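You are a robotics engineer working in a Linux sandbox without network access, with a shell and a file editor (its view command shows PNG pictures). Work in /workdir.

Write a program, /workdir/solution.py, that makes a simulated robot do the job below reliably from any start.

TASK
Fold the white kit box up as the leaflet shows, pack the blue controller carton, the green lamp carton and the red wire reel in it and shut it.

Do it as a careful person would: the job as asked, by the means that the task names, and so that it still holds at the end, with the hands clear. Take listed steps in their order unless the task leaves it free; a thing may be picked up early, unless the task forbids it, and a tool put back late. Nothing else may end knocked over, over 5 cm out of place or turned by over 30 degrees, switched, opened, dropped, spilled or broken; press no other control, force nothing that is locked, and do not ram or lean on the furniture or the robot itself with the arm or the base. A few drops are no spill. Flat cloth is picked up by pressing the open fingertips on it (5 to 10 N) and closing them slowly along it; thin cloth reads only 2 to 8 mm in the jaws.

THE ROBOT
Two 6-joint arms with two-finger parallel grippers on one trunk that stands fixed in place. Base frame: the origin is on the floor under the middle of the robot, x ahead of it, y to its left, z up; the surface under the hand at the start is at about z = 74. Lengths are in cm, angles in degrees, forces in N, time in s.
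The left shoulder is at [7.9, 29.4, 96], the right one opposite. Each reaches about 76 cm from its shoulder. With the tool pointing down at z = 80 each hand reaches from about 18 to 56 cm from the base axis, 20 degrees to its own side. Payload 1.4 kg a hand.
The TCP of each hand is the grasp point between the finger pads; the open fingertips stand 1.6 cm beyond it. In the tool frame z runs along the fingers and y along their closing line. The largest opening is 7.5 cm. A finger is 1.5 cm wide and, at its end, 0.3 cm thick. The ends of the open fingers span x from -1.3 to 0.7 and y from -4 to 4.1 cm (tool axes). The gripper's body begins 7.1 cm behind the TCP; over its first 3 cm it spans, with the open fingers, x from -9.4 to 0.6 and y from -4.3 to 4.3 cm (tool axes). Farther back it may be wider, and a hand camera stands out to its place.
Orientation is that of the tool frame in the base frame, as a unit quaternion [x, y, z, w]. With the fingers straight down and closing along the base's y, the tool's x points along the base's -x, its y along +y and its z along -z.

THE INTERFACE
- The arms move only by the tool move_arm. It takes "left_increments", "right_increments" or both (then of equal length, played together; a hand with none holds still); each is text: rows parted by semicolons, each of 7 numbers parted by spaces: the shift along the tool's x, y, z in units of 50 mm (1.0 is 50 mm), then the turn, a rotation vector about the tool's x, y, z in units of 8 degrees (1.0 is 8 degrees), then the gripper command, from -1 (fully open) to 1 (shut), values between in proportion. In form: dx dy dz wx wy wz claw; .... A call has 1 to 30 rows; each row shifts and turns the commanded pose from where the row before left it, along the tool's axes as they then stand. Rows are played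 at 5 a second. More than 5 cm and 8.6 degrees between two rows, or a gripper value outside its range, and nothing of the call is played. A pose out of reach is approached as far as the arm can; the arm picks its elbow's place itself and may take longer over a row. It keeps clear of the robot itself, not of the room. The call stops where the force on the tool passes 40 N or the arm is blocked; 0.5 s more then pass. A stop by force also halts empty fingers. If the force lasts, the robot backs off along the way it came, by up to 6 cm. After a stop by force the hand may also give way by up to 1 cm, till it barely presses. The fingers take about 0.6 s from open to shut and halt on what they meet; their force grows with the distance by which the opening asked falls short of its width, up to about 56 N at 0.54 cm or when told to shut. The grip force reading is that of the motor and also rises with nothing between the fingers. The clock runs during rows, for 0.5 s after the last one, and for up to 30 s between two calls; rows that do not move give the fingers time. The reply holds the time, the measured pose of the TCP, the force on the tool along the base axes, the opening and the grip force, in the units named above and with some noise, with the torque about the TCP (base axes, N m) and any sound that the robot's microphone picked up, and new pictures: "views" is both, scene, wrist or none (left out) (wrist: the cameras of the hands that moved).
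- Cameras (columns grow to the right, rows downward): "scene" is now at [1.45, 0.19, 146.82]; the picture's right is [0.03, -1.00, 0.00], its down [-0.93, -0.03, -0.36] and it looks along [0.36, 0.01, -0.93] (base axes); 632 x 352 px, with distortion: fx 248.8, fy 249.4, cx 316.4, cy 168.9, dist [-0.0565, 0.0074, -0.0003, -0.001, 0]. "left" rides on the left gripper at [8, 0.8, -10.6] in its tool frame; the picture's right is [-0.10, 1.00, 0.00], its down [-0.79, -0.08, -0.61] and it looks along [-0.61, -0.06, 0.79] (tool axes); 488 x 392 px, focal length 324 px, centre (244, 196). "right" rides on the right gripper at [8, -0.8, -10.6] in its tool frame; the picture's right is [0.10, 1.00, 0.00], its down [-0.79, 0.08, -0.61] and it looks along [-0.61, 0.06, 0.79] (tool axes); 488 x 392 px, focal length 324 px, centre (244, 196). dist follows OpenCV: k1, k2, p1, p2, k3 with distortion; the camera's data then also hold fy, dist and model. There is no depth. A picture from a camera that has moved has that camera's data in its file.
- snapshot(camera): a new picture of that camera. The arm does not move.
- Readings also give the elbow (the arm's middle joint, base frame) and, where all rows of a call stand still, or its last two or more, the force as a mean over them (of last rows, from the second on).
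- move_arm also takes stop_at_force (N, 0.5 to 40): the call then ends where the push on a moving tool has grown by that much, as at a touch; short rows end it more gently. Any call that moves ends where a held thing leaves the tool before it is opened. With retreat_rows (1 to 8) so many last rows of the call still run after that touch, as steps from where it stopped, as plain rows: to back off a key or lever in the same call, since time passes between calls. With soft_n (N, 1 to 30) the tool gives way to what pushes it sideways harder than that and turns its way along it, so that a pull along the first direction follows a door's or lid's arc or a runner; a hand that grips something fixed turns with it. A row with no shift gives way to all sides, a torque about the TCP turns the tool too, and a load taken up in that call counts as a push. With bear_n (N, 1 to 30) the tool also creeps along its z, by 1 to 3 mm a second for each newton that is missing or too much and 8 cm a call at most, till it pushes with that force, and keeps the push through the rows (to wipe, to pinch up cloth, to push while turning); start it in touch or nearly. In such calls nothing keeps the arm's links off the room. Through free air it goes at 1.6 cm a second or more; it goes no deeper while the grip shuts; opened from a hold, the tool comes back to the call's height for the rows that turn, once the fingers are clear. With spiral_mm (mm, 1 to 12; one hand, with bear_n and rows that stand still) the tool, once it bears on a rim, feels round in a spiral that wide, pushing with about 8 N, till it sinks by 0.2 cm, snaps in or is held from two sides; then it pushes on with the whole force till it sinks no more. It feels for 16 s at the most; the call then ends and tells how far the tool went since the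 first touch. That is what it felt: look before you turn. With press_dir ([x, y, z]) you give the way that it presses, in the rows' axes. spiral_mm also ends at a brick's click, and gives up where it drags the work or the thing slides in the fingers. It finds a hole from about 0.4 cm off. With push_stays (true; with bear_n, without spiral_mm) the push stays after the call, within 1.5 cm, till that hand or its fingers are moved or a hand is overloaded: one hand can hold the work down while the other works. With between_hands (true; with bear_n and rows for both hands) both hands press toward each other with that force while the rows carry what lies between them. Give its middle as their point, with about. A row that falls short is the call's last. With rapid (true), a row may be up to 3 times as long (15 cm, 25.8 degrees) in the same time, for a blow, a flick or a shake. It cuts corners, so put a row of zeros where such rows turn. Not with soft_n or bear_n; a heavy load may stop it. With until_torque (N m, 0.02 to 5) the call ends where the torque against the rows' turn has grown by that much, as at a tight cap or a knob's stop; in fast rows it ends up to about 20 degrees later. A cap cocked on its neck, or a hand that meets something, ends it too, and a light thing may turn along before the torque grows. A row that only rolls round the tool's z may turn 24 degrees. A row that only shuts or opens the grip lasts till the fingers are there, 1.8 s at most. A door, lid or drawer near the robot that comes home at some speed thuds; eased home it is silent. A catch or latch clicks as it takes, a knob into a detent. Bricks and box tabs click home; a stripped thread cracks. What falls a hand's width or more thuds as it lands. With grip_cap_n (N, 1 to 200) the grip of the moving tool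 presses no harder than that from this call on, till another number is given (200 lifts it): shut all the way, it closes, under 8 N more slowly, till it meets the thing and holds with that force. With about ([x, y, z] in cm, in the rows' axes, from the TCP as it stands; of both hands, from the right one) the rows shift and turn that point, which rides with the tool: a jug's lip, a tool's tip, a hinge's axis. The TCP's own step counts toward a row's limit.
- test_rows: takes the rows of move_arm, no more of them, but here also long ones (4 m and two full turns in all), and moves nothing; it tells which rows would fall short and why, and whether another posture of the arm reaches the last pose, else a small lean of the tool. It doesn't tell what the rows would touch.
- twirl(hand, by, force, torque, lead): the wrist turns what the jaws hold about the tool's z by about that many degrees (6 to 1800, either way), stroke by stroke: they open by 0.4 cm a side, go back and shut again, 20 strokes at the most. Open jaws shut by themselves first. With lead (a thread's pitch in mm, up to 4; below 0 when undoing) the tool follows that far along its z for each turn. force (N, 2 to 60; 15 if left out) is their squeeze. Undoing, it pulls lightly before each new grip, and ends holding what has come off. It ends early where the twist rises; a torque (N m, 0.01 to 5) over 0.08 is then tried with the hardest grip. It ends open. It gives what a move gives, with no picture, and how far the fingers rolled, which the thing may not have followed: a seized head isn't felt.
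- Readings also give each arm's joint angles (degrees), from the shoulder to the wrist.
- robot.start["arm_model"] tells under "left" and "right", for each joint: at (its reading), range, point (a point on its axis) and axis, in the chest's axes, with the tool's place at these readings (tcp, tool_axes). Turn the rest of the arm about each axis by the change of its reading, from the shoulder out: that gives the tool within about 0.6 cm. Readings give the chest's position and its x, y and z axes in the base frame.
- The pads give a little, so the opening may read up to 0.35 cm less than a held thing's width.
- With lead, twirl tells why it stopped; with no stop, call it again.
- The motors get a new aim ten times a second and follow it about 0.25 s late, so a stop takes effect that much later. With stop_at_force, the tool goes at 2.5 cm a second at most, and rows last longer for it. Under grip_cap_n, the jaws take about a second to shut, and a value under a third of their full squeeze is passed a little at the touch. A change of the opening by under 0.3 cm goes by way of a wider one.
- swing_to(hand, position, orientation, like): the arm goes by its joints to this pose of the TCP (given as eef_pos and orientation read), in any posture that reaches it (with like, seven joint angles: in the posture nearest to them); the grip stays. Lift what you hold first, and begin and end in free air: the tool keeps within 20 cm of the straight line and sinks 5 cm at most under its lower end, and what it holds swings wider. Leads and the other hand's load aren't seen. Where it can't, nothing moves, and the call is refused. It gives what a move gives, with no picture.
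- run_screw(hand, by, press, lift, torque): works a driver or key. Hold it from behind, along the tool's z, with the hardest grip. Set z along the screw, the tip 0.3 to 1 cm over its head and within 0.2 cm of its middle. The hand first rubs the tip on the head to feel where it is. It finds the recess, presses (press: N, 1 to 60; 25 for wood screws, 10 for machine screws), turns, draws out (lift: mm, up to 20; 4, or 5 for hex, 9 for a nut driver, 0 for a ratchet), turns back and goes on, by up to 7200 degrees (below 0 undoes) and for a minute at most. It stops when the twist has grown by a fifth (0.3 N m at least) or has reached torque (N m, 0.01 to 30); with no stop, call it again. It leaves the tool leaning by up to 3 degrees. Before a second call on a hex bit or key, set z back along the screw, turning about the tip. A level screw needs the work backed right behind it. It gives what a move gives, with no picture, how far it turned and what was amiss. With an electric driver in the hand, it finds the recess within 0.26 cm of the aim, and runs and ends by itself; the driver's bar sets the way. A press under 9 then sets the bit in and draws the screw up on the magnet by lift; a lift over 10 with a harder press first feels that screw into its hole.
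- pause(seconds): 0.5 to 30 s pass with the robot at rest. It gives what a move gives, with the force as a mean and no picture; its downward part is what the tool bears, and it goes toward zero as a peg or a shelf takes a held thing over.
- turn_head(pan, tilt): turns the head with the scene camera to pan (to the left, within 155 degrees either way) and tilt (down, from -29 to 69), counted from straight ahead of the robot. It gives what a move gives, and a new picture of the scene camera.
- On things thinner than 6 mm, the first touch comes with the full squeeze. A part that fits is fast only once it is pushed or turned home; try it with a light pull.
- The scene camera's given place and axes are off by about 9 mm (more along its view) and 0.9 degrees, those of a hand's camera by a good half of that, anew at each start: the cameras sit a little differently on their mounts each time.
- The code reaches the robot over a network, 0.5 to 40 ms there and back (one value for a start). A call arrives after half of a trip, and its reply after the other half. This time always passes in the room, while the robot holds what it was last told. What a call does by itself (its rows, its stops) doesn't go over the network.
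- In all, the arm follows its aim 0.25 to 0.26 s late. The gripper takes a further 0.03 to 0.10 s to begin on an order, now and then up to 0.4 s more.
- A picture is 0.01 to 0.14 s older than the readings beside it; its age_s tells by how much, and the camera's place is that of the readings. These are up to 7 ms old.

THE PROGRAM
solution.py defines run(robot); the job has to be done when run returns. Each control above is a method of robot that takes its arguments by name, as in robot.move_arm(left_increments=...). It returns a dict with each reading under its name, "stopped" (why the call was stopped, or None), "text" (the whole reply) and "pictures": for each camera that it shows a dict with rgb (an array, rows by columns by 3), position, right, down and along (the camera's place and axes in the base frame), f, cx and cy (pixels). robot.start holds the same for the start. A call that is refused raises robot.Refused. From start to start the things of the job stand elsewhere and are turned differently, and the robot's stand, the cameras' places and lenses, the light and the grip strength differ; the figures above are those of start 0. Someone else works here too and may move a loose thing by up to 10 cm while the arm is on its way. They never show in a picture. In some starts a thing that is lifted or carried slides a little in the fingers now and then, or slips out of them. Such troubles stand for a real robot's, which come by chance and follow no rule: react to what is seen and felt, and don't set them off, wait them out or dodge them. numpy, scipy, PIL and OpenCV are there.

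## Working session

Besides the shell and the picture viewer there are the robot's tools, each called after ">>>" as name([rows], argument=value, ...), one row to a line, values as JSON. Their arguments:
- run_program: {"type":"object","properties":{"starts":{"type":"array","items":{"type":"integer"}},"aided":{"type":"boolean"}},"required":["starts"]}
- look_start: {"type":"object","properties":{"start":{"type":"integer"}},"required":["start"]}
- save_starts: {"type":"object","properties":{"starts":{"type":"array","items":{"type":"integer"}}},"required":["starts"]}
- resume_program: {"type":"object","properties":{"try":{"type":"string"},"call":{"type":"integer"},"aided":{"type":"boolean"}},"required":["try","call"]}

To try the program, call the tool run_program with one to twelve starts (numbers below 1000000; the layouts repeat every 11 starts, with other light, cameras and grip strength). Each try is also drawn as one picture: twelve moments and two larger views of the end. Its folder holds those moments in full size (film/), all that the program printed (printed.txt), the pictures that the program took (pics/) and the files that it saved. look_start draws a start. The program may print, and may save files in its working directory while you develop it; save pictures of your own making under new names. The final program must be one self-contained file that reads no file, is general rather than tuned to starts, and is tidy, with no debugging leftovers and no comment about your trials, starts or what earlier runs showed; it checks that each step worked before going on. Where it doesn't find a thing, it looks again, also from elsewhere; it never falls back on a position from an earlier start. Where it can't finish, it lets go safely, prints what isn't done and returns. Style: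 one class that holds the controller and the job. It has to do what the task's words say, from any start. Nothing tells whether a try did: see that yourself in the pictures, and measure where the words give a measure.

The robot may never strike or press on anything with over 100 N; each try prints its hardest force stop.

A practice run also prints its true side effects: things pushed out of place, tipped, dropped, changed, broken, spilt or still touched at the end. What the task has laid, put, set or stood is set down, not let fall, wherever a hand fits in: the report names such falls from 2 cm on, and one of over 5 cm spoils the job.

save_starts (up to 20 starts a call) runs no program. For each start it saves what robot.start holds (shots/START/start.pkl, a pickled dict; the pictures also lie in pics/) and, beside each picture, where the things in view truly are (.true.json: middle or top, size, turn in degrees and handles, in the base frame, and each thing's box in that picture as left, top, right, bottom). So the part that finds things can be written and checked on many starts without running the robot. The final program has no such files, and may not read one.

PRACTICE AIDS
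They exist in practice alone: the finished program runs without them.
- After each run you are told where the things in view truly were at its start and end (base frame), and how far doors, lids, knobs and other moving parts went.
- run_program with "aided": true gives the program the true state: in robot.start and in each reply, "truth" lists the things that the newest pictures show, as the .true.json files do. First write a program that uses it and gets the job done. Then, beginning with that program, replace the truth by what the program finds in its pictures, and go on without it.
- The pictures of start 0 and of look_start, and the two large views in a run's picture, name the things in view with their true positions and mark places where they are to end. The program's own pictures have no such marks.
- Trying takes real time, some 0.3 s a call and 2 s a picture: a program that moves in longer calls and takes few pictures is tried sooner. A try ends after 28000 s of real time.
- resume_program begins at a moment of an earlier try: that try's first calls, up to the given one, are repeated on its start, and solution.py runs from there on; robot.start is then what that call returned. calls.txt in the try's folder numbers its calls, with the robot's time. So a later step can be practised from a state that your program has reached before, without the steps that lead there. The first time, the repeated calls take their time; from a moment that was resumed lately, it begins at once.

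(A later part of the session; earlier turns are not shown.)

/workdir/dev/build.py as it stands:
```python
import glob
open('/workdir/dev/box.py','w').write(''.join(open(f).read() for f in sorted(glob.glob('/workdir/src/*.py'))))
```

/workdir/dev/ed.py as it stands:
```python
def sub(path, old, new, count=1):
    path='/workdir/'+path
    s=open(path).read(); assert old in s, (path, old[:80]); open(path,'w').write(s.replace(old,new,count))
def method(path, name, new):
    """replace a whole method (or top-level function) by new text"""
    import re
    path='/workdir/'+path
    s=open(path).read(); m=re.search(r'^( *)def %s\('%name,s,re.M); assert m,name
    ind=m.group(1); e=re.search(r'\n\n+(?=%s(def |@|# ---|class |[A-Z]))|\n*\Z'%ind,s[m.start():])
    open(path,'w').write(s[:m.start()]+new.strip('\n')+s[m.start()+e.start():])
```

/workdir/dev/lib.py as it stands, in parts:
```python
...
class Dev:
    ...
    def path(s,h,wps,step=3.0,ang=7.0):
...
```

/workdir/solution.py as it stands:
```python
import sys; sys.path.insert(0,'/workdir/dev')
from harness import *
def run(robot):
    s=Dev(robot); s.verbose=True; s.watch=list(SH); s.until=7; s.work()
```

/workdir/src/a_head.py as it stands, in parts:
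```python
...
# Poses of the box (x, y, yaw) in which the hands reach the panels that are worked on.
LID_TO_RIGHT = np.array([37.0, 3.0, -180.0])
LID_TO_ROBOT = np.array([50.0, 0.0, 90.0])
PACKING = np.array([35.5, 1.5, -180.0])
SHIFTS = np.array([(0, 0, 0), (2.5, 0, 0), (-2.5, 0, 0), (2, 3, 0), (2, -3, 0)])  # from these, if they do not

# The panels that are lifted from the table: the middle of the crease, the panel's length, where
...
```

>>> resume_program(try="094_start109", call=301, aided=true)

```text
start 109: the program ran to its end; ended at 1079 s after 366 calls; force stops 0; side effects: none; picture: runs/095_start109/film.png
truly, at the start (base frame, cm): white kit box middle [41.7, -10.6, 74.1], turned -49.0 degrees; blue controller carton middle [23.9, 26.0, 74.9], turned -136.0 degrees; white kit box inside top [41.8, -10.5, 74.3], turned -49.0 degrees; green lamp carton middle [31.6, -44.0, 74.9], turned -171.0 degrees; red wire reel middle [43.5, -38.0, 74.9], turned -107.0 degrees; white kit box left side middle [34.4, -2.1, 74.1], turned to -0.0 degrees (shut 90.0, open 0.0); white kit box left front ear middle [27.4, -8.1, 74.1], turned to -0.0 degrees (shut 90.0, open 0.0); white kit box left back ear middle [41.4, 3.8, 74.1], turned to 0.0 degrees (shut 90.0, open 0.0); white kit box front wall middle [34.6, -16.6, 74.1], turned to -0.0 degrees (shut 90.0, open 0.0); white kit box wall top middle [32.5, -18.5, 74.1], turned to -0.0 degrees (shut 90.0, open 0.0); white kit box back wall middle [48.7, -4.6, 74.1], turned to -0.0 degrees (shut 90.0, open 0.0); white kit box inner wall middle [30.3, -20.4, 74.1], turned to -0.0 degrees (shut 90.0, open 0.0); white kit box left lid wing middle [49.0, 8.9, 74.1], turned to 0.0 degrees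 (shut 90.0, open 0.0); white kit box right front ear middle [41.9, -25.2, 74.1], turned to -0.0 degrees (shut 90.0, open 0.0); white kit box lid middle [55.3, 1.0, 74.1], turned to -0.0 degrees (shut 90.0, open 0.0); white kit box right side middle [49.0, -19.2, 74.1], turned to -0.0 degrees (shut 90.0, open 0.0)
truly, at the end (base frame, cm): white kit box middle [38.4, 1.7, 74.2], turned 180.0 degrees; blue controller carton middle [28.3, 37.2, 74.9], turned -180.0 degrees; white kit box inside top [38.4, 1.5, 74.3], turned 180.0 degrees; green lamp carton middle [31.6, -44.0, 74.9], turned -171.0 degrees; red wire reel middle [43.5, -38.0, 74.9], turned -107.0 degrees; white kit box lid flap middle [38.4, -23.5, 76.0], turned to 59.3 degrees (shut 90.0, open 0.0); white kit box right lid wing middle [28.3, -16.5, 74.2], turned to 0.2 degrees (shut 90.0, open 0.0); white kit box lid middle [38.4, -16.3, 74.1], turned to 0.0 degrees (shut 90.0, open 0.0); white kit box wall top middle [38.4, 8.0, 79.3], turned to 89.3 degrees (shut 90.0, open 0.0); white kit box left lid wing middle [48.5, -16.6, 74.2], turned to 0.2 degrees (shut 90.0, open 0.0); white kit box inner wall middle [38.4, 7.6, 76.7], turned to 89.9 degrees (shut 90.0, open 0.0); white kit box back wall middle [38.4, -7.6, 74.2], turned to -0.0 degrees (shut 90.0, open 0.0); white kit box right back ear middle [32.6, -4.8, 76.7], turned to 87.6 degrees (shut 90.0, open 0.0); white kit box left back ear middle [44.2, -4.9, 76.7], turned to 85.5 degrees (shut 90.0, open 0.0); white kit box right side middle [29.7, 1.7, 76.7], turned to 89.8 degrees (shut 90.0, open 0.0); white kit box left side middle [47.0, 1.7, 76.7], turned to 90.2 degrees (shut 90.0, open 0.0)
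truly, parts that move: white kit box left side turns from 90 (shut) to 0 (open) degrees: -0 at the start, -0 to 149.7 on the way, 90.2 at the end; white kit box left front ear turns from 90 (shut) to 0 (open) degrees: -0 at the start, -39.4 to 158.4 on the way, 89.6 at the end; white kit box left back ear turns from 90 (shut) to 0 (open) degrees: 0 at the start, -39.3 to 154.9 on the way, 85.5 at the end; white kit box front wall turns from 90 (shut) to 0 (open) degrees: -0 at the start, -3.3 to 90.6 on the way, 89.4 at the end; white kit box wall top turns from 90 (shut) to 0 (open) degrees: -0 at the start, -0.6 to 97.3 on the way, 89.3 at the end; white kit box back wall turns from 90 (shut) to 0 (open) degrees: -0 at the start, -2.8 to 1.5 on the way, -0 at the end; white kit box inner wall turns from 90 (shut) to 0 (open) degrees: -0 at the start, -0 to 109.1 on the way, 89.9 at the end; white kit box left lid wing turns from 90 (shut) to 0 (open) degrees: 0 at the start, 0 to 0.2 on the way, 0.2 at the end
```

```bash
cd /workdir; grep -E "TROUBLE|MARK|look|FAILED" runs/095_start109/log.txt | cut -c1-190
```

```text
302 look  0.72 box [ 35.9  -0.1 -88.4] err [1.1 0.1 0.6] RS=89(86) RF=-23(-26) RB=-16(-26) LS=90(88) LF=-18 LB=-18
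309 look l 0.72 box [ 35.8  -0.1 -88.4] err [1.  0.1 0.6] RS=90(86) RF=-24 RB=-16(-26) LS=88 LF=-17 LB=-18
317 look  0.80 box [  37.     3.  -178.7] err [ 0.8 -0.   0.3] RS=88 RF=-25 RB=-16(-26) LS=91(88) LF=-17 LB=-18
321 look r 0.81 box [  37.    3. -179.] err [ 0.8 -0.  -0. ] RS=87 RF=-26 RB=-17(-26) LS=92(88) LF=-18 LB=-17
338 look l 0.78 box [  37.1    3.1 -179. ] err [ 0.9  0.  -0. ] RS=86 RF=-26 RB=-17(-26) LS=92(88) LF=88 LB=-17
338 TROUBLE the right front ear is out of reach ['fold_ears', 'turn_ear']
347 look  0.85 box [  37.1    3.1 -179.1] err [ 0.9 -0.  -0.1] RS=86 RF=-26 RB=-17(-26) LS=94(88) LF=87 LB=-16
351 look r 0.83 box [  37.1    3.1 -179.2] err [ 0.9  0.  -0.2] RS=86 RF=-26 RB=-17(-26) LS=94(88) LF=87 LB=-16
355 TROUBLE the right front ear is out of reach ['fold_ears', 'turn_ear']
360 look  0.86 box [  37.1    3.2 -179.2] err [ 0.9  0.  -0.2] RS=86 RF=-25 RB=-17(-25) LS=95(88) LF=87 LB=-16
367 look l 0.71 box [  37.2    3.2 -179.2] err [ 1.   0.  -0.2] RS=85 RF=-26 RB=-18(-25) LS=93(88) LF=88 LB=-16
375 look  0.87 box [  39.4    2.8 -179.6] err [1.  0.  0.4] RS=86 RF=-26 RB=-18(-25) LS=95(88) LF=87 LB=-16
379 look r 0.85 box [  39.3    2.8 -179.6] err [0.9 0.  0.4] RS=86 RF=-26 RB=-18(-25) LS=94(88) LF=87 LB=-16
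395 look l 0.80 box [  39.4    2.9 -179.8] err [ 1.  -0.1  0.2] RS=86 RF=28 RB=-18(-25) LS=95(88) LF=87 LB=-16
408 look l 0.87 box [  39.4    3.  -180. ] err [1. 0. 0.] RS=87 RF=88 RB=-19(-25) LS=94(88) LF=87 LB=-16
413 MARK 4 fold the front ears clock 680.6 real 208
414 look  0.93 box [  39.4    3.  -179.9] err [1.  0.  0.1] RS=86 RF=88 RB=-26 LS=95(88) LF=87 LB=-17
418 look l 0.91 box [  39.4    3.1 -179.9] err [1.  0.1 0.1] RS=86 RF=87 RB=-26 LS=93(88) LF=87 LB=-20
437 look r 0.87 box [  39.4    3.  -180. ] err [ 1. -0.  0.] RS=87 RF=87 RB=-27 LS=92(88) LF=87 LB=88
450 look r 0.81 box [  39.4    2.9 -179.8] err [ 1.  -0.   0.2] RS=87 RF=87 RB=27 LS=93(88) LF=87 LB=86
463 look r 0.88 box [  39.4    2.8 -179.7] err [ 1.  -0.1  0.3] RS=87 RF=87 RB=89 LS=94(88) LF=87 LB=97(86)
468 MARK 5 fold the back ears clock 787.4 real 309
469 look  0.91 box [  39.4    2.9 -179.7] err [1.  0.  0.3] RS=87 RF=87 RB=89 LS=95(88) LF=87 LB=97(86)
473 look l 0.88 box [  39.4    2.9 -179.7] err [1.  0.  0.3] RS=87 RF=87 RB=89 LS=95(88) LF=87 LB=97(86)
496 look l 0.90 box [  39.7    2.2 -179.8] err [1.  0.  0.2] IW=15 RS=87 RF=88 RB=89 LS=95(88) LF=87 LB=97(86)
501 look r 0.86 box [  39.6    2.2 -179.7] err [0.9 0.  0.3] IW=15 RS=88 RF=89 RB=88 LS=95(88) LF=87 LB=97(86)
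516 look l 0.65 box [  39.7    2.3 -179.5] err [1.  0.1 0.5] FW=44 IW=21(18) RS=87 RF=88 RB=88 LS=92(88) LF=87 LB=97(86)
536 look l 0.79 box [  39.8    2.3 -179.8] err [ 1.  -0.   0.2] FW=25(31) WT=53(45) IW=18(14) RS=87 RF=88 RB=88 LS=91(87) LF=88 LB=97(86)
583 look l 0.65 box [  39.5    1.4 -179.6] err [ 1.  -0.1  0.4] FW=87 WT=86(89) IW=94(90) RS=89 RF=88 RB=89 LS=91 LF=88 LB=97(86)
586 MARK 6 fold the double front wall clock 964.2 real 476
587 look  0.74 box [  39.4    1.4 -179.4] err [ 0.9 -0.1  0.6] FW=88 WT=86(89) IW=94(90) RS=89 RF=90 RB=89 LS=92 LF=90 LB=97(86)
592 look r 0.83 box [  39.5    1.4 -179.5] err [ 1.  -0.1  0.5] FW=87 WT=86(89) IW=94(90) RS=89 RF=90 RB=89 LS=95(90) LF=90 LB=97(86)
611 look r 0.82 box [  39.5    1.5 -179.6] err [ 1.  -0.   0.4] FW=87 WT=86(89) IW=94(90) FL=4 RS=90 RF=90 RB=89 LS=96(90) LF=90 LB=97(86)
615 look r 0.82 box [  39.5    1.4 -179.8] err [ 1.  -0.1  0.2] FW=87 WT=86(89) IW=94(90) FL=4 RS=89 RF=90 RB=89 LS=96(90) LF=90 LB=97(86)
638 look r 0.81 box [  39.4    1.5 -179.6] err [ 0.9 -0.1  0.4] FW=87 WT=86(89) IW=94(90) FL=17 RS=89 RF=90 RB=89 LS=96(90) LF=90 LB=98(86)
643 look l 0.77 box [  39.4    1.5 -179.6] err [ 0.9 -0.1  0.4] FW=87 WT=86(89) IW=94(90) FL=19 RS=90 RF=90 RB=89 LS=96(90) LF=90 LB=98(86)
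665 look r 0.72 box [  39.4    1.6 -179.8] err [ 1.  -0.1  0.2] FW=87 WT=86(89) IW=94(90) FL=64(59) RS=90 RF=90 RB=89 LS=96(90) LF=90 LB=98(86)
667 MARK 7 fold the flap clock 1079.4 real 599
```

```bash
cd /workdir; python3 - <<'E'
import sys; sys.path.insert(0,'dev')
from ed import *
sub('src/a_head.py','LID_TO_RIGHT = np.array([37.0, 3.0, -180.0])','LID_TO_RIGHT = np.array([38.3, 3.0, -180.0])')
sub('src/a_head.py','''SHIFTS = np.array([(0, 0, 0), (2.5, 0, 0), (-2.5, 0, 0), (2, 3, 0), (2, -3, 0)])  # from these, if they do not
''','''# Shifts from such a pose that are tried in turn where a hand falls short all the same.
SHIFTS = np.array([(0, 0, 0), (2.5, 0, 0), (-2.5, 0, 0), (2, 3, 0), (2, -3, 0)])
''')
E
python3 dev/build.py; cp dev/box.py solution.py; cp dev/box.py dev/box_096.py; python3 -m pyflakes solution.py 2>&1 | head; awk 'length>120' solution.py | wc -l; python3 -c "import solution"
```

```text
python3.13: No module named pyflakes
0
```

>>> run_program(starts=[120,121,122,123,124,125,126,127,128,129,130,131], aided=false)

```text
start 120: the program ran to its end; ended at 1499 s after 959 calls; force stops 0; side effects: none; picture: runs/096_start120/film.png
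truly, at the start (base frame, cm): white kit box middle [41.7, -10.6, 74.1], turned -49.0 degrees; blue controller carton middle [23.9, 26.0, 74.9], turned -136.0 degrees; white kit box inside top [41.8, -10.5, 74.3], turned -49.0 degrees; green lamp carton middle [31.6, -44.0, 74.9], turned -171.0 degrees; red wire reel middle [43.5, -38.0, 74.9], turned -107.0 degrees; white kit box left side middle [34.4, -2.1, 74.1], turned to -0.0 degrees (shut 90.0, open 0.0); white kit box left front ear middle [27.4, -8.1, 74.1], turned to -0.0 degrees (shut 90.0, open 0.0); white kit box left back ear middle [41.4, 3.8, 74.1], turned to 0.0 degrees (shut 90.0, open 0.0); white kit box inner wall middle [30.3, -20.4, 74.1], turned to -0.0 degrees (shut 90.0, open 0.0); white kit box wall top middle [32.5, -18.5, 74.1], turned to -0.0 degrees (shut 90.0, open 0.0); white kit box front wall middle [34.6, -16.6, 74.1], turned to -0.0 degrees (shut 90.0, open 0.0); white kit box right front ear middle [41.9, -25.2, 74.1], turned to -0.0 degrees (shut 90.0, open 0.0); white kit box back wall middle [48.7, -4.6, 74.1], turned to -0.0 degrees (shut 90.0, open 0.0); white kit box left lid wing middle [49.0, 8.9, 74.1], turned to 0.0 degrees (shut 90.0, open 0.0); white kit box right side middle [49.0, -19.2, 74.1], turned to -0.0 degrees (shut 90.0, open 0.0); white kit box lid middle [55.3, 1.0, 74.1], turned to -0.0 degrees (shut 90.0, open 0.0)
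truly, at the end (base frame, cm): white kit box middle [36.8, 1.2, 74.1], turned 179.0 degrees; blue controller carton middle [40.5, 0.8, 75.2], turned 90.0 degrees; white kit box inside top [36.8, 1.0, 74.3], turned 179.0 degrees; green lamp carton middle [33.8, 3.6, 75.2], turned 179.0 degrees; red wire reel middle [33.5, -1.0, 75.2], turned -10.0 degrees; white kit box wall top middle [36.9, 7.6, 79.3], turned to 87.0 degrees (shut 90.0, open 0.0); white kit box front wall middle [36.9, 7.9, 76.7], turned to 89.4 degrees (shut 90.0, open 0.0); white kit box inner wall middle [36.9, 7.2, 76.8], turned to 92.2 degrees (shut 90.0, open 0.0); white kit box lid flap middle [36.9, 6.7, 76.5], turned to 84.4 degrees (shut 90.0, open 0.0); white kit box back wall middle [36.7, -5.5, 76.7], turned to 87.7 degrees (shut 90.0, open 0.0); white kit box right back ear middle [30.9, -5.0, 76.7], turned to 89.5 degrees (shut 90.0, open 0.0); white kit box left back ear middle [42.5, -5.2, 76.7], turned to 89.5 degrees (shut 90.0, open 0.0); white kit box lid middle [36.8, 0.5, 78.9], turned to 95.3 degrees (shut 90.0, open 0.0); white kit box right side middle [28.2, 1.4, 76.7], turned to 89.8 degrees (shut 90.0, open 0.0); white kit box right lid wing middle [28.6, 0.9, 77.0], turned to 90.7 degrees (shut 90.0, open 0.0); white kit box left side middle [45.5, 1.1, 76.7], turned to 90.0 degrees (shut 90.0, open 0.0)
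truly, parts that move: white kit box left side turns from 90 (shut) to 0 (open) degrees: -0 at the start, -0 to 155 on the way, 90 at the end; white kit box left front ear turns from 90 (shut) to 0 (open) degrees: -0 at the start, -58.9 to 158.7 on the way, 89.6 at the end; white kit box left back ear turns from 90 (shut) to 0 (open) degrees: 0 at the start, -58.8 to 158.3 on the way, 89.5 at the end; white kit box inner wall turns from 90 (shut) to 0 (open) degrees: -0 at the start, -0 to 107.2 on the way, 92.2 at the end; white kit box wall top turns from 90 (shut) to 0 (open) degrees: -0 at the start, -0.9 to 98 on the way, 87 at the end; white kit box front wall turns from 90 (shut) to 0 (open) degrees: -0 at the start, -0.3 to 90.6 on the way, 89.4 at the end; white kit box right front ear turns from 90 (shut) to 0 (open) degrees: -0 at the start, -56.1 to 159.3 on the way, 89.6 at the end; white kit box back wall turns from 90 (shut) to 0 (open) degrees: -0 at the start, -2.3 to 90.5 on the way, 87.7 at the end
The kit box is folded, packed and shut.

start 121: the program ran to its end; ended at 1577 s after 1007 calls; force stops 1, the hardest at 40 N; side effects: none; picture: runs/096_start121/film.png
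truly, at the start (base frame, cm): white kit box middle [41.4, 5.3, 74.1], turned -72.0 degrees; blue controller carton middle [48.2, 29.4, 74.9], turned 101.0 degrees; white kit box inside top [41.6, 5.4, 74.3], turned -72.0 degrees; green lamp carton middle [53.8, -11.6, 74.9], turned 55.0 degrees; red wire reel middle [38.1, -16.1, 74.9], turned -119.0 degrees; white kit box left side middle [38.0, 16.0, 74.1], turned to -0.0 degrees (shut 90.0, open 0.0); white kit box left front ear middle [29.2, 13.2, 74.1], turned to -0.0 degrees (shut 90.0, open 0.0); white kit box left back ear middle [46.8, 18.8, 74.1], turned to 0.0 degrees (shut 90.0, open 0.0); white kit box front wall middle [32.6, 2.5, 74.1], turned to -0.0 degrees (shut 90.0, open 0.0); white kit box wall top middle [29.9, 1.7, 74.1], turned to -0.0 degrees (shut 90.0, open 0.0); white kit box back wall middle [50.2, 8.1, 74.1], turned to -0.0 degrees (shut 90.0, open 0.0); white kit box inner wall middle [27.1, 0.8, 74.1], turned to -0.0 degrees (shut 90.0, open 0.0); white kit box left lid wing middle [55.7, 20.4, 74.1], turned to 0.0 degrees (shut 90.0, open 0.0); white kit box lid middle [58.5, 10.7, 74.1], turned to -0.0 degrees (shut 90.0, open 0.0); white kit box right side middle [44.8, -5.4, 74.1], turned to -0.0 degrees (shut 90.0, open 0.0); white kit box right front ear middle [36.0, -8.2, 74.1], turned to -0.0 degrees (shut 90.0, open 0.0)
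truly, at the end (base frame, cm): white kit box middle [36.2, 2.2, 74.1], turned 180.0 degrees; blue controller carton middle [40.0, 1.7, 75.2], turned 90.0 degrees; white kit box inside top [36.2, 2.1, 74.3], turned 180.0 degrees; green lamp carton middle [33.4, 4.4, 75.2], turned -1.0 degrees; red wire reel middle [32.8, -0.5, 75.2], turned -32.0 degrees; white kit box wall top middle [36.3, 8.6, 79.3], turned to 84.5 degrees (shut 90.0, open 0.0); white kit box front wall middle [36.3, 8.9, 76.7], turned to 89.5 degrees (shut 90.0, open 0.0); white kit box inner wall middle [36.3, 8.2, 76.8], turned to 94.6 degrees (shut 90.0, open 0.0); white kit box lid flap middle [36.3, 7.8, 76.5], turned to 84.4 degrees (shut 90.0, open 0.0); white kit box back wall middle [36.2, -4.5, 76.7], turned to 87.7 degrees (shut 90.0, open 0.0); white kit box right back ear middle [30.4, -4.1, 76.7], turned to 89.7 degrees (shut 90.0, open 0.0); white kit box left back ear middle [42.0, -4.1, 76.7], turned to 89.5 degrees (shut 90.0, open 0.0); white kit box lid middle [36.2, 1.5, 78.9], turned to 95.3 degrees (shut 90.0, open 0.0); white kit box right side middle [27.6, 2.3, 76.7], turned to 89.8 degrees (shut 90.0, open 0.0); white kit box left side middle [44.9, 2.2, 76.7], turned to 89.9 degrees (shut 90.0, open 0.0); white kit box left lid wing middle [44.3, 1.7, 77.0], turned to 93.3 degrees (shut 90.0, open 0.0)
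truly, parts that move: white kit box left side turns from 90 (shut) to 0 (open) degrees: -0 at the start, -0 to 152.6 on the way, 89.9 at the end; white kit box left front ear turns from 90 (shut) to 0 (open) degrees: -0 at the start, -50.7 to 157.6 on the way, 89.6 at the end; white kit box left back ear turns from 90 (shut) to 0 (open) degrees: 0 at the start, -50.6 to 155.7 on the way, 89.5 at the end; white kit box front wall turns from 90 (shut) to 0 (open) degrees: -0 at the start, -2.4 to 90.7 on the way, 89.5 at the end; white kit box wall top turns from 90 (shut) to 0 (open) degrees: -0 at the start, -0.5 to 92.7 on the way, 84.5 at the end; white kit box back wall turns from 90 (shut) to 0 (open) degrees: -0 at the start, -4.5 to 90.5 on the way, 87.7 at the end; white kit box inner wall turns from 90 (shut) to 0 (open) degrees: -0 at the start, -0 to 107.6 on the way, 94.6 at the end; white kit box left lid wing turns from 90 (shut) to 0 (open) degrees: 0 at the start, 0 to 164.3 on the way, 93.3 at the end
The kit box is folded, packed and shut.

start 122: the program ran to its end; ended at 1529 s after 1002 calls; force stops 5, the hardest at 40 N; side effects: none; picture: runs/096_start122/film.png
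truly, at the start (base frame, cm): white kit box middle [33.1, 9.7, 74.1], turned -116.0 degrees; blue controller carton middle [40.9, 30.2, 74.9], turned -129.0 degrees; white kit box inside top [33.2, 9.6, 74.3], turned -116.0 degrees; green lamp carton middle [27.9, -28.6, 74.9], turned 153.0 degrees; red wire reel middle [37.9, -25.3, 74.9], turned -120.0 degrees; white kit box right back ear middle [36.4, -4.4, 74.1], turned to 0.0 degrees (shut 90.0, open 0.0); white kit box right side middle [28.2, -0.4, 74.1], turned to -0.0 degrees (shut 90.0, open 0.0); white kit box right lid wing middle [45.0, -7.4, 74.1], turned to 0.0 degrees (shut 90.0, open 0.0); white kit box front wall middle [24.8, 13.8, 74.1], turned to -0.0 degrees (shut 90.0, open 0.0); white kit box left front ear middle [29.7, 23.8, 74.1], turned to -0.0 degrees (shut 90.0, open 0.0); white kit box wall top middle [22.2, 15.0, 74.1], turned to -0.0 degrees (shut 90.0, open 0.0); white kit box left side middle [38.0, 19.8, 74.1], turned to -0.0 degrees (shut 90.0, open 0.0); white kit box right front ear middle [19.9, 3.7, 74.1], turned to -0.0 degrees (shut 90.0, open 0.0); white kit box inner wall middle [19.6, 16.3, 74.1], turned to -0.0 degrees (shut 90.0, open 0.0); white kit box back wall middle [41.4, 5.7, 74.1], turned to -0.0 degrees (shut 90.0, open 0.0); white kit box lid middle [49.2, 1.9, 74.1], turned to -0.0 degrees (shut 90.0, open 0.0)
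truly, at the end (base frame, cm): white kit box middle [36.9, 1.4, 74.1], turned -179.0 degrees; blue controller carton middle [40.6, 1.1, 75.2], turned 91.0 degrees; white kit box inside top [36.9, 1.3, 74.3], turned -179.0 degrees; green lamp carton middle [33.8, 3.8, 75.2], turned -179.0 degrees; red wire reel middle [33.2, -1.0, 75.2], turned -21.0 degrees; white kit box wall top middle [36.8, 7.8, 79.3], turned to 89.1 degrees (shut 90.0, open 0.0); white kit box front wall middle [36.8, 8.1, 76.7], turned to 89.4 degrees (shut 90.0, open 0.0); white kit box inner wall middle [36.8, 7.4, 76.7], turned to 90.1 degrees (shut 90.0, open 0.0); white kit box lid flap middle [36.8, 6.9, 76.5], turned to 84.4 degrees (shut 90.0, open 0.0); white kit box back wall middle [36.9, -5.3, 76.7], turned to 87.7 degrees (shut 90.0, open 0.0); white kit box right back ear middle [31.1, -5.0, 76.7], turned to 89.5 degrees (shut 90.0, open 0.0); white kit box left back ear middle [42.7, -4.9, 76.7], turned to 89.5 degrees (shut 90.0, open 0.0); white kit box lid middle [36.9, 0.7, 78.9], turned to 95.3 degrees (shut 90.0, open 0.0); white kit box right side middle [28.2, 1.3, 76.7], turned to 89.9 degrees (shut 90.0, open 0.0); white kit box left side middle [45.5, 1.5, 76.7], turned to 90.0 degrees (shut 90.0, open 0.0); white kit box left lid wing middle [45.1, 1.0, 77.0], turned to 90.1 degrees (shut 90.0, open 0.0)
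truly, parts that move: white kit box right back ear turns from 90 (shut) to 0 (open) degrees: 0 at the start, -46.4 to 159.5 on the way, 89.5 at the end; white kit box right side turns from 90 (shut) to 0 (open) degrees: -0 at the start, -0 to 151.5 on the way, 89.9 at the end; white kit box right lid wing turns from 90 (shut) to 0 (open) degrees: 0 at the start, 0 to 163 on the way, 92.4 at the end; white kit box front wall turns from 90 (shut) to 0 (open) degrees: -0 at the start, -0.3 to 90.7 on the way, 89.4 at the end; white kit box left front ear turns from 90 (shut) to 0 (open) degrees: -0 at the start, -51 to 154.8 on the way, 89.6 at the end; white kit box wall top turns from 90 (shut) to 0 (open) degrees: -0 at the start, -0 to 97.3 on the way, 89.1 at the end; white kit box left side turns from 90 (shut) to 0 (open) degrees: -0 at the start, -0 to 152.7 on the way, 90 at the end; white kit box right front ear turns from 90 (shut) to 0 (open) degrees: -0 at the start, -46.5 to 159 on the way, 89.6 at the end
The kit box is folded, packed and shut.

start 123: the program ran to its end; ended at 1434 s after 913 calls; force stops 0; side effects: none; picture: runs/096_start123/film.png
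truly, at the start (base frame, cm): white kit box middle [37.2, 7.1, 74.1], turned -94.0 degrees; blue controller carton middle [22.4, 28.5, 74.9], turned -149.0 degrees; white kit box inside top [37.4, 7.1, 74.3], turned -94.0 degrees; green lamp carton middle [21.4, -28.6, 74.9], turned -104.0 degrees; red wire reel middle [54.5, -27.0, 74.9], turned -81.0 degrees; white kit box left side middle [37.9, 18.3, 74.1], turned to -0.0 degrees (shut 90.0, open 0.0); white kit box left front ear middle [28.7, 18.8, 74.1], turned to -0.0 degrees (shut 90.0, open 0.0); white kit box left back ear middle [47.1, 17.7, 74.1], turned to 0.0 degrees (shut 90.0, open 0.0); white kit box front wall middle [28.0, 7.7, 74.1], turned to -0.0 degrees (shut 90.0, open 0.0); white kit box right front ear middle [27.3, -3.5, 74.1], turned to -0.0 degrees (shut 90.0, open 0.0); white kit box right side middle [36.5, -4.1, 74.1], turned to -0.0 degrees (shut 90.0, open 0.0); white kit box wall top middle [25.1, 7.8, 74.1], turned to -0.0 degrees (shut 90.0, open 0.0); white kit box back wall middle [46.4, 6.5, 74.1], turned to -0.0 degrees (shut 90.0, open 0.0); white kit box inner wall middle [22.3, 8.0, 74.1], turned to -0.0 degrees (shut 90.0, open 0.0); white kit box right back ear middle [45.7, -4.7, 74.1], turned to 0.0 degrees (shut 90.0, open 0.0); white kit box left lid wing middle [56.0, 16.0, 74.1], turned to 0.0 degrees (shut 90.0, open 0.0)
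truly, at the end (base frame, cm): white kit box middle [35.6, 2.4, 74.1], turned 180.0 degrees; blue controller carton middle [39.2, 1.9, 75.2], turned 90.0 degrees; white kit box inside top [35.6, 2.3, 74.3], turned 180.0 degrees; green lamp carton middle [32.4, 4.6, 75.2], turned 179.0 degrees; red wire reel middle [31.9, -0.4, 75.2], turned -69.0 degrees; white kit box wall top middle [35.6, 8.8, 79.3], turned to 82.8 degrees (shut 90.0, open 0.0); white kit box front wall middle [35.6, 9.1, 76.7], turned to 89.5 degrees (shut 90.0, open 0.0); white kit box inner wall middle [35.6, 8.4, 76.8], turned to 96.3 degrees (shut 90.0, open 0.0); white kit box lid flap middle [35.6, 8.0, 76.6], turned to 84.9 degrees (shut 90.0, open 0.0); white kit box back wall middle [35.5, -4.3, 76.7], turned to 87.7 degrees (shut 90.0, open 0.0); white kit box right back ear middle [29.7, -3.9, 76.7], turned to 89.5 degrees (shut 90.0, open 0.0); white kit box lid middle [35.6, 1.7, 79.0], turned to 94.9 degrees (shut 90.0, open 0.0); white kit box left back ear middle [41.3, -4.0, 76.7], turned to 89.5 degrees (shut 90.0, open 0.0); white kit box right side middle [26.9, 2.5, 76.7], turned to 89.8 degrees (shut 90.0, open 0.0); white kit box right lid wing middle [27.4, 2.0, 77.1], turned to 91.2 degrees (shut 90.0, open 0.0); white kit box left side middle [44.2, 2.4, 76.7], turned to 89.8 degrees (shut 90.0, open 0.0)
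truly, parts that move: white kit box left side turns from 90 (shut) to 0 (open) degrees: -0 at the start, -0 to 148.9 on the way, 89.8 at the end; white kit box left front ear turns from 90 (shut) to 0 (open) degrees: -0 at the start, -36.2 to 154.9 on the way, 89.6 at the end; white kit box left back ear turns from 90 (shut) to 0 (open) degrees: 0 at the start, -36.1 to 155.6 on the way, 89.5 at the end; white kit box front wall turns from 90 (shut) to 0 (open) degrees: -0 at the start, -1.5 to 91 on the way, 89.5 at the end; white kit box right front ear turns from 90 (shut) to 0 (open) degrees: -0 at the start, -50.2 to 158.9 on the way, 89.6 at the end; white kit box right side turns from 90 (shut) to 0 (open) degrees: -0 at the start, -0 to 152.6 on the way, 89.8 at the end; white kit box wall top turns from 90 (shut) to 0 (open) degrees: -0 at the start, -0.6 to 87.7 on the way, 82.8 at the end; white kit box back wall turns from 90 (shut) to 0 (open) degrees: -0 at the start, -1.5 to 90.5 on the way, 87.7 at the end
The kit box is folded, packed and shut.

start 124: the program ran to its end; ended at 135 s after 84 calls; force stops 0; side effects: none; picture: runs/096_start124/film.png
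truly, at the start (base frame, cm): white kit box middle [40.3, 4.3, 74.1], turned -65.0 degrees; blue controller carton middle [36.7, 26.3, 74.9], turned -105.0 degrees; white kit box inside top [40.5, 4.4, 74.3], turned -65.0 degrees; green lamp carton middle [39.8, -20.7, 74.9], turned -94.0 degrees; red wire reel middle [55.1, -15.4, 74.9], turned -40.0 degrees; white kit box left side middle [35.6, 14.5, 74.1], turned to -0.0 degrees (shut 90.0, open 0.0); white kit box left back ear middle [44.0, 18.3, 74.1], turned to 0.0 degrees (shut 90.0, open 0.0); white kit box left front ear middle [27.2, 10.6, 74.1], turned to -0.0 degrees (shut 90.0, open 0.0); white kit box right front ear middle [36.6, -9.7, 74.1], turned to -0.0 degrees (shut 90.0, open 0.0); white kit box back wall middle [48.7, 8.2, 74.1], turned to -0.0 degrees (shut 90.0, open 0.0); white kit box left lid wing middle [52.7, 21.1, 74.1], turned to 0.0 degrees (shut 90.0, open 0.0); white kit box inner wall middle [26.8, -1.9, 74.1], turned to -0.0 degrees (shut 90.0, open 0.0); white kit box front wall middle [32.0, 0.5, 74.1], turned to -0.0 degrees (shut 90.0, open 0.0); white kit box wall top middle [29.3, -0.8, 74.1], turned to -0.0 degrees (shut 90.0, open 0.0); white kit box right side middle [45.0, -5.9, 74.1], turned to -0.0 degrees (shut 90.0, open 0.0); white kit box lid middle [56.6, 11.8, 74.1], turned to -0.0 degrees (shut 90.0, open 0.0)
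truly, at the end (base frame, cm): white kit box middle [40.3, 4.3, 74.1], turned -65.0 degrees; blue controller carton middle [28.4, 37.9, 74.9], turned -178.0 degrees; white kit box inside top [40.5, 4.4, 74.3], turned -65.0 degrees; green lamp carton middle [29.5, -37.8, 74.9], turned -179.0 degrees; red wire reel middle [55.1, -15.4, 74.9], turned -40.0 degrees; white kit box left side middle [35.6, 14.5, 74.1], turned to -0.0 degrees (shut 90.0, open 0.0); white kit box left back ear middle [44.0, 18.3, 74.1], turned to 0.0 degrees (shut 90.0, open 0.0); white kit box left front ear middle [27.2, 10.6, 74.1], turned to -0.0 degrees (shut 90.0, open 0.0); white kit box right front ear middle [36.6, -9.7, 74.1], turned to -0.0 degrees (shut 90.0, open 0.0); white kit box left lid wing middle [52.7, 21.1, 74.1], turned to 0.0 degrees (shut 90.0, open 0.0); white kit box right side middle [45.0, -5.9, 74.1], turned to -0.0 degrees (shut 90.0, open 0.0); white kit box back wall middle [48.7, 8.2, 74.1], turned to -0.0 degrees (shut 90.0, open 0.0); white kit box inner wall middle [26.8, -1.9, 74.1], turned to -0.0 degrees (shut 90.0, open 0.0); white kit box wall top middle [29.3, -0.8, 74.1], turned to -0.0 degrees (shut 90.0, open 0.0); white kit box front wall middle [32.0, 0.5, 74.1], turned to -0.0 degrees (shut 90.0, open 0.0); white kit box lid middle [56.6, 11.8, 74.1], turned to -0.0 degrees (shut 90.0, open 0.0)
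truly, parts that move: white kit box left side turns from 90 (shut) to 0 (open) degrees: -0 at the start, -0 to -0 on the way, -0 at the end; white kit box left back ear turns from 90 (shut) to 0 (open) degrees: 0 at the start, 0 to 0 on the way, 0 at the end; white kit box left front ear turns from 90 (shut) to 0 (open) degrees: -0 at the start, -0 to -0 on the way, -0 at the end; white kit box right front ear turns from 90 (shut) to 0 (open) degrees: -0 at the start, -0 to -0 on the way, -0 at the end; white kit box back wall turns from 90 (shut) to 0 (open) degrees: -0 at the start, -0 to -0 on the way, -0 at the end; white kit box left lid wing turns from 90 (shut) to 0 (open) degrees: 0 at the start, 0 to 0 on the way, 0 at the end; white kit box inner wall turns from 90 (shut) to 0 (open) degrees: -0 at the start, -0 to -0 on the way, -0 at the end; white kit box front wall turns from 90 (shut) to 0 (open) degrees: -0 at the start, -0 to -0 on the way, -0 at the end
Stopped: the right hand cannot reach [ 54.8 -16.1  82. ]. Not done: make room; fold the left side; fold the right side; fold the front ears; fold the back ears; fold the double front wall; fold the flap; fold the right wing; fold the left wing; pack the blue controller carton; pack the green lamp carton; pack the red wire reel; shut the lid.

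start 125: the program ran to its end; ended at 1485 s after 955 calls; force stops 2, the hardest at 40 N; side effects: none; picture: runs/096_start125/film.png
truly, at the start (base frame, cm): white kit box middle [42.5, 12.9, 74.1], turned -117.0 degrees; blue controller carton middle [47.0, 43.5, 74.9], turned 15.0 degrees; white kit box inside top [42.7, 12.9, 74.3], turned -117.0 degrees; green lamp carton middle [42.5, -18.1, 74.9], turned -95.0 degrees; red wire reel middle [56.6, -14.8, 74.9], turned 71.0 degrees; white kit box inner wall middle [29.2, 19.7, 74.1], turned to -0.0 degrees (shut 90.0, open 0.0); white kit box wall top middle [31.7, 18.4, 74.1], turned to -0.0 degrees (shut 90.0, open 0.0); white kit box front wall middle [34.3, 17.1, 74.1], turned to -0.0 degrees (shut 90.0, open 0.0); white kit box left front ear middle [39.4, 27.1, 74.1], turned to -0.0 degrees (shut 90.0, open 0.0); white kit box left side middle [47.6, 22.9, 74.1], turned to -0.0 degrees (shut 90.0, open 0.0); white kit box right front ear middle [29.2, 7.1, 74.1], turned to -0.0 degrees (shut 90.0, open 0.0); white kit box right side middle [37.5, 2.9, 74.1], turned to -0.0 degrees (shut 90.0, open 0.0); white kit box back wall middle [50.8, 8.8, 74.1], turned to -0.0 degrees (shut 90.0, open 0.0); white kit box left back ear middle [55.8, 18.8, 74.1], turned to 0.0 degrees (shut 90.0, open 0.0); white kit box right back ear middle [45.7, -1.2, 74.1], turned to 0.0 degrees (shut 90.0, open 0.0); white kit box lid middle [58.5, 4.8, 74.1], turned to -0.0 degrees (shut 90.0, open 0.0)
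truly, at the end (base frame, cm): white kit box middle [36.0, 2.1, 74.1], turned -178.0 degrees; blue controller carton middle [39.9, 1.7, 75.2], turned -88.0 degrees; white kit box inside top [36.0, 1.9, 74.3], turned -178.0 degrees; green lamp carton middle [33.6, 4.3, 75.2], turned 180.0 degrees; red wire reel middle [32.6, -0.7, 75.2], turned -95.0 degrees; white kit box wall top middle [35.8, 8.4, 79.3], turned to 81.5 degrees (shut 90.0, open 0.0); white kit box front wall middle [35.8, 8.8, 76.7], turned to 89.5 degrees (shut 90.0, open 0.0); white kit box inner wall middle [35.8, 8.0, 76.8], turned to 97.6 degrees (shut 90.0, open 0.0); white kit box lid flap middle [35.9, 7.6, 76.7], turned to 85.3 degrees (shut 90.0, open 0.0); white kit box back wall middle [36.2, -4.7, 76.7], turned to 87.7 degrees (shut 90.0, open 0.0); white kit box right back ear middle [30.4, -4.4, 76.7], turned to 89.5 degrees (shut 90.0, open 0.0); white kit box lid middle [36.0, 1.4, 79.0], turned to 94.5 degrees (shut 90.0, open 0.0); white kit box left back ear middle [42.0, -4.1, 76.7], turned to 89.5 degrees (shut 90.0, open 0.0); white kit box right side middle [27.3, 1.8, 76.7], turned to 89.8 degrees (shut 90.0, open 0.0); white kit box right lid wing middle [27.9, 1.4, 77.1], turned to 93.5 degrees (shut 90.0, open 0.0); white kit box left side middle [44.7, 2.3, 76.7], turned to 89.8 degrees (shut 90.0, open 0.0)
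truly, parts that move: white kit box inner wall turns from 90 (shut) to 0 (open) degrees: -0 at the start, -0 to 108.7 on the way, 97.6 at the end; white kit box wall top turns from 90 (shut) to 0 (open) degrees: -0 at the start, -0.8 to 85.6 on the way, 81.5 at the end; white kit box front wall turns from 90 (shut) to 0 (open) degrees: -0 at the start, -0.7 to 91.1 on the way, 89.5 at the end; white kit box left front ear turns from 90 (shut) to 0 (open) degrees: -0 at the start, -32.5 to 153.9 on the way, 89.6 at the end; white kit box left side turns from 90 (shut) to 0 (open) degrees: -0 at the start, -0 to 148.1 on the way, 89.8 at the end; white kit box right front ear turns from 90 (shut) to 0 (open) degrees: -0 at the start, -34.1 to 159.2 on the way, 89.6 at the end; white kit box right side turns from 90 (shut) to 0 (open) degrees: -0 at the start, -0 to 148.4 on the way, 89.8 at the end; white kit box back wall turns from 90 (shut) to 0 (open) degrees: -0 at the start, -1.6 to 90.5 on the way, 87.7 at the end
The kit box is folded, packed and shut.

start 126: the program ran to its end; ended at 1476 s after 926 calls; force stops 1, the hardest at 40 N; side effects: none; picture: runs/096_start126/film.png
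truly, at the start (base frame, cm): white kit box middle [43.0, 6.1, 74.1], turned -113.0 degrees; blue controller carton middle [37.4, 38.9, 74.9], turned 71.0 degrees; white kit box inside top [43.1, 6.0, 74.3], turned -113.0 degrees; green lamp carton middle [31.7, -10.3, 74.9], turned 168.0 degrees; red wire reel middle [46.1, -22.7, 74.9], turned -59.0 degrees; white kit box inner wall middle [29.2, 11.9, 74.1], turned to -0.0 degrees (shut 90.0, open 0.0); white kit box wall top middle [31.8, 10.8, 74.1], turned to -0.0 degrees (shut 90.0, open 0.0); white kit box front wall middle [34.5, 9.6, 74.1], turned to -0.0 degrees (shut 90.0, open 0.0); white kit box right side middle [38.6, -4.3, 74.1], turned to -0.0 degrees (shut 90.0, open 0.0); white kit box right front ear middle [30.1, -0.7, 74.1], turned to -0.0 degrees (shut 90.0, open 0.0); white kit box left front ear middle [38.8, 20.0, 74.1], turned to -0.0 degrees (shut 90.0, open 0.0); white kit box right back ear middle [47.1, -7.8, 74.1], turned to 0.0 degrees (shut 90.0, open 0.0); white kit box left side middle [47.3, 16.4, 74.1], turned to -0.0 degrees (shut 90.0, open 0.0); white kit box right lid wing middle [55.9, -10.3, 74.1], turned to 0.0 degrees (shut 90.0, open 0.0); white kit box back wall middle [51.5, 2.5, 74.1], turned to -0.0 degrees (shut 90.0, open 0.0); white kit box left back ear middle [55.8, 12.9, 74.1], turned to 0.0 degrees (shut 90.0, open 0.0)
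truly, at the end (base frame, cm): white kit box middle [36.8, 1.6, 74.1], turned -180.0 degrees; blue controller carton middle [40.4, 1.3, 75.2], turned -89.0 degrees; white kit box inside top [36.8, 1.5, 74.3], turned -180.0 degrees; green lamp carton middle [33.7, 3.9, 75.2], turned 179.0 degrees; red wire reel middle [33.4, -0.7, 75.2], turned 39.0 degrees; white kit box wall top middle [36.8, 8.0, 79.3], turned to 84.5 degrees (shut 90.0, open 0.0); white kit box front wall middle [36.8, 8.3, 76.7], turned to 89.5 degrees (shut 90.0, open 0.0); white kit box inner wall middle [36.8, 7.6, 76.8], turned to 94.6 degrees (shut 90.0, open 0.0); white kit box lid flap middle [36.8, 7.2, 76.6], turned to 85.1 degrees (shut 90.0, open 0.0); white kit box back wall middle [36.8, -5.1, 76.7], turned to 87.7 degrees (shut 90.0, open 0.0); white kit box right back ear middle [31.0, -4.7, 76.7], turned to 89.5 degrees (shut 90.0, open 0.0); white kit box lid middle [36.8, 0.9, 79.0], turned to 94.7 degrees (shut 90.0, open 0.0); white kit box left back ear middle [42.6, -4.7, 76.7], turned to 89.5 degrees (shut 90.0, open 0.0); white kit box right side middle [28.2, 1.6, 76.7], turned to 89.7 degrees (shut 90.0, open 0.0); white kit box right lid wing middle [28.7, 1.2, 77.1], turned to 93.3 degrees (shut 90.0, open 0.0); white kit box left side middle [45.5, 1.6, 76.7], turned to 89.9 degrees (shut 90.0, open 0.0)
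truly, parts that move: white kit box inner wall turns from 90 (shut) to 0 (open) degrees: -0 at the start, -0 to 105.4 on the way, 94.6 at the end; white kit box wall top turns from 90 (shut) to 0 (open) degrees: -0 at the start, -0.5 to 96.3 on the way, 84.5 at the end; white kit box front wall turns from 90 (shut) to 0 (open) degrees: -0 at the start, -1.3 to 90.6 on the way, 89.5 at the end; white kit box right side turns from 90 (shut) to 0 (open) degrees: -0 at the start, -0 to 152 on the way, 89.7 at the end; white kit box right front ear turns from 90 (shut) to 0 (open) degrees: -0 at the start, -48 to 159.7 on the way, 89.6 at the end; white kit box left front ear turns from 90 (shut) to 0 (open) degrees: -0 at the start, -45.4 to 156.1 on the way, 89.6 at the end; white kit box right back ear turns from 90 (shut) to 0 (open) degrees: 0 at the start, -47.9 to 159.4 on the way, 89.5 at the end; white kit box left side turns from 90 (shut) to 0 (open) degrees: -0 at the start, -0 to 151.3 on the way, 89.9 at the end
The kit box is folded, packed and shut.

start 127: the program ran to its end; ended at 1377 s after 855 calls; force stops 0; side effects: none; picture: runs/096_start127/film.png
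truly, at the start (base frame, cm): white kit box middle [40.4, -2.8, 74.1], turned -69.0 degrees; blue controller carton middle [35.5, 17.3, 74.9], turned 165.0 degrees; white kit box inside top [40.6, -2.7, 74.3], turned -69.0 degrees; green lamp carton middle [49.6, -23.9, 74.9], turned -169.0 degrees; red wire reel middle [25.4, -31.4, 74.9], turned -29.0 degrees; white kit box left front ear middle [27.7, 4.3, 74.1], turned to -0.0 degrees (shut 90.0, open 0.0); white kit box left side middle [36.4, 7.7, 74.1], turned to -0.0 degrees (shut 90.0, open 0.0); white kit box front wall middle [31.8, -6.1, 74.1], turned to -0.0 degrees (shut 90.0, open 0.0); white kit box right front ear middle [35.8, -16.6, 74.1], turned to -0.0 degrees (shut 90.0, open 0.0); white kit box wall top middle [29.1, -7.1, 74.1], turned to -0.0 degrees (shut 90.0, open 0.0); white kit box inner wall middle [26.4, -8.2, 74.1], turned to -0.0 degrees (shut 90.0, open 0.0); white kit box right side middle [44.4, -13.3, 74.1], turned to -0.0 degrees (shut 90.0, open 0.0); white kit box left back ear middle [44.9, 11.0, 74.1], turned to 0.0 degrees (shut 90.0, open 0.0); white kit box back wall middle [49.0, 0.5, 74.1], turned to -0.0 degrees (shut 90.0, open 0.0); white kit box right back ear middle [53.0, -9.9, 74.1], turned to 0.0 degrees (shut 90.0, open 0.0); white kit box left lid wing middle [53.8, 13.2, 74.1], turned to 0.0 degrees (shut 90.0, open 0.0)
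truly, at the end (base frame, cm): white kit box middle [35.9, 1.9, 74.1], turned 180.0 degrees; blue controller carton middle [39.4, 1.5, 75.2], turned 91.0 degrees; white kit box inside top [35.9, 1.7, 74.3], turned 180.0 degrees; green lamp carton middle [32.9, 4.0, 75.2], turned 180.0 degrees; red wire reel middle [32.1, -0.8, 75.2], turned 170.0 degrees; white kit box wall top middle [35.9, 8.2, 79.3], turned to 83.5 degrees (shut 90.0, open 0.0); white kit box front wall middle [35.9, 8.6, 76.7], turned to 89.5 degrees (shut 90.0, open 0.0); white kit box inner wall middle [35.9, 7.9, 76.8], turned to 95.6 degrees (shut 90.0, open 0.0); white kit box lid flap middle [35.9, 7.4, 76.5], turned to 84.6 degrees (shut 90.0, open 0.0); white kit box back wall middle [35.9, -4.9, 76.7], turned to 87.7 degrees (shut 90.0, open 0.0); white kit box right back ear middle [30.1, -4.4, 76.7], turned to 89.7 degrees (shut 90.0, open 0.0); white kit box lid middle [35.9, 1.2, 78.9], turned to 95.1 degrees (shut 90.0, open 0.0); white kit box left back ear middle [41.7, -4.5, 76.7], turned to 89.5 degrees (shut 90.0, open 0.0); white kit box right side middle [27.3, 1.9, 76.7], turned to 89.7 degrees (shut 90.0, open 0.0); white kit box left side middle [44.6, 1.9, 76.7], turned to 89.8 degrees (shut 90.0, open 0.0); white kit box left lid wing middle [44.1, 1.4, 77.0], turned to 91.8 degrees (shut 90.0, open 0.0)
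truly, parts that move: white kit box left front ear turns from 90 (shut) to 0 (open) degrees: -0 at the start, -42.8 to 154.3 on the way, 89.6 at the end; white kit box left side turns from 90 (shut) to 0 (open) degrees: -0 at the start, -0 to 150.5 on the way, 89.8 at the end; white kit box front wall turns from 90 (shut) to 0 (open) degrees: -0 at the start, -2.3 to 91.2 on the way, 89.5 at the end; white kit box right front ear turns from 90 (shut) to 0 (open) degrees: -0 at the start, -35.2 to 158.9 on the way, 89.6 at the end; white kit box wall top turns from 90 (shut) to 0 (open) degrees: -0 at the start, -0.4 to 87 on the way, 83.5 at the end; white kit box inner wall turns from 90 (shut) to 0 (open) degrees: -0 at the start, -0 to 109 on the way, 95.6 at the end; white kit box right side turns from 90 (shut) to 0 (open) degrees: -0 at the start, -0 to 148.7 on the way, 89.7 at the end; white kit box left back ear turns from 90 (shut) to 0 (open) degrees: 0 at the start, -42.8 to 153.8 on the way, 89.5 at the end
The kit box is folded, packed and shut.

start 128: the program ran to its end; ended at 1596 s after 1030 calls; force stops 1, the hardest at 40 N; side effects: none; picture: runs/096_start128/film.png
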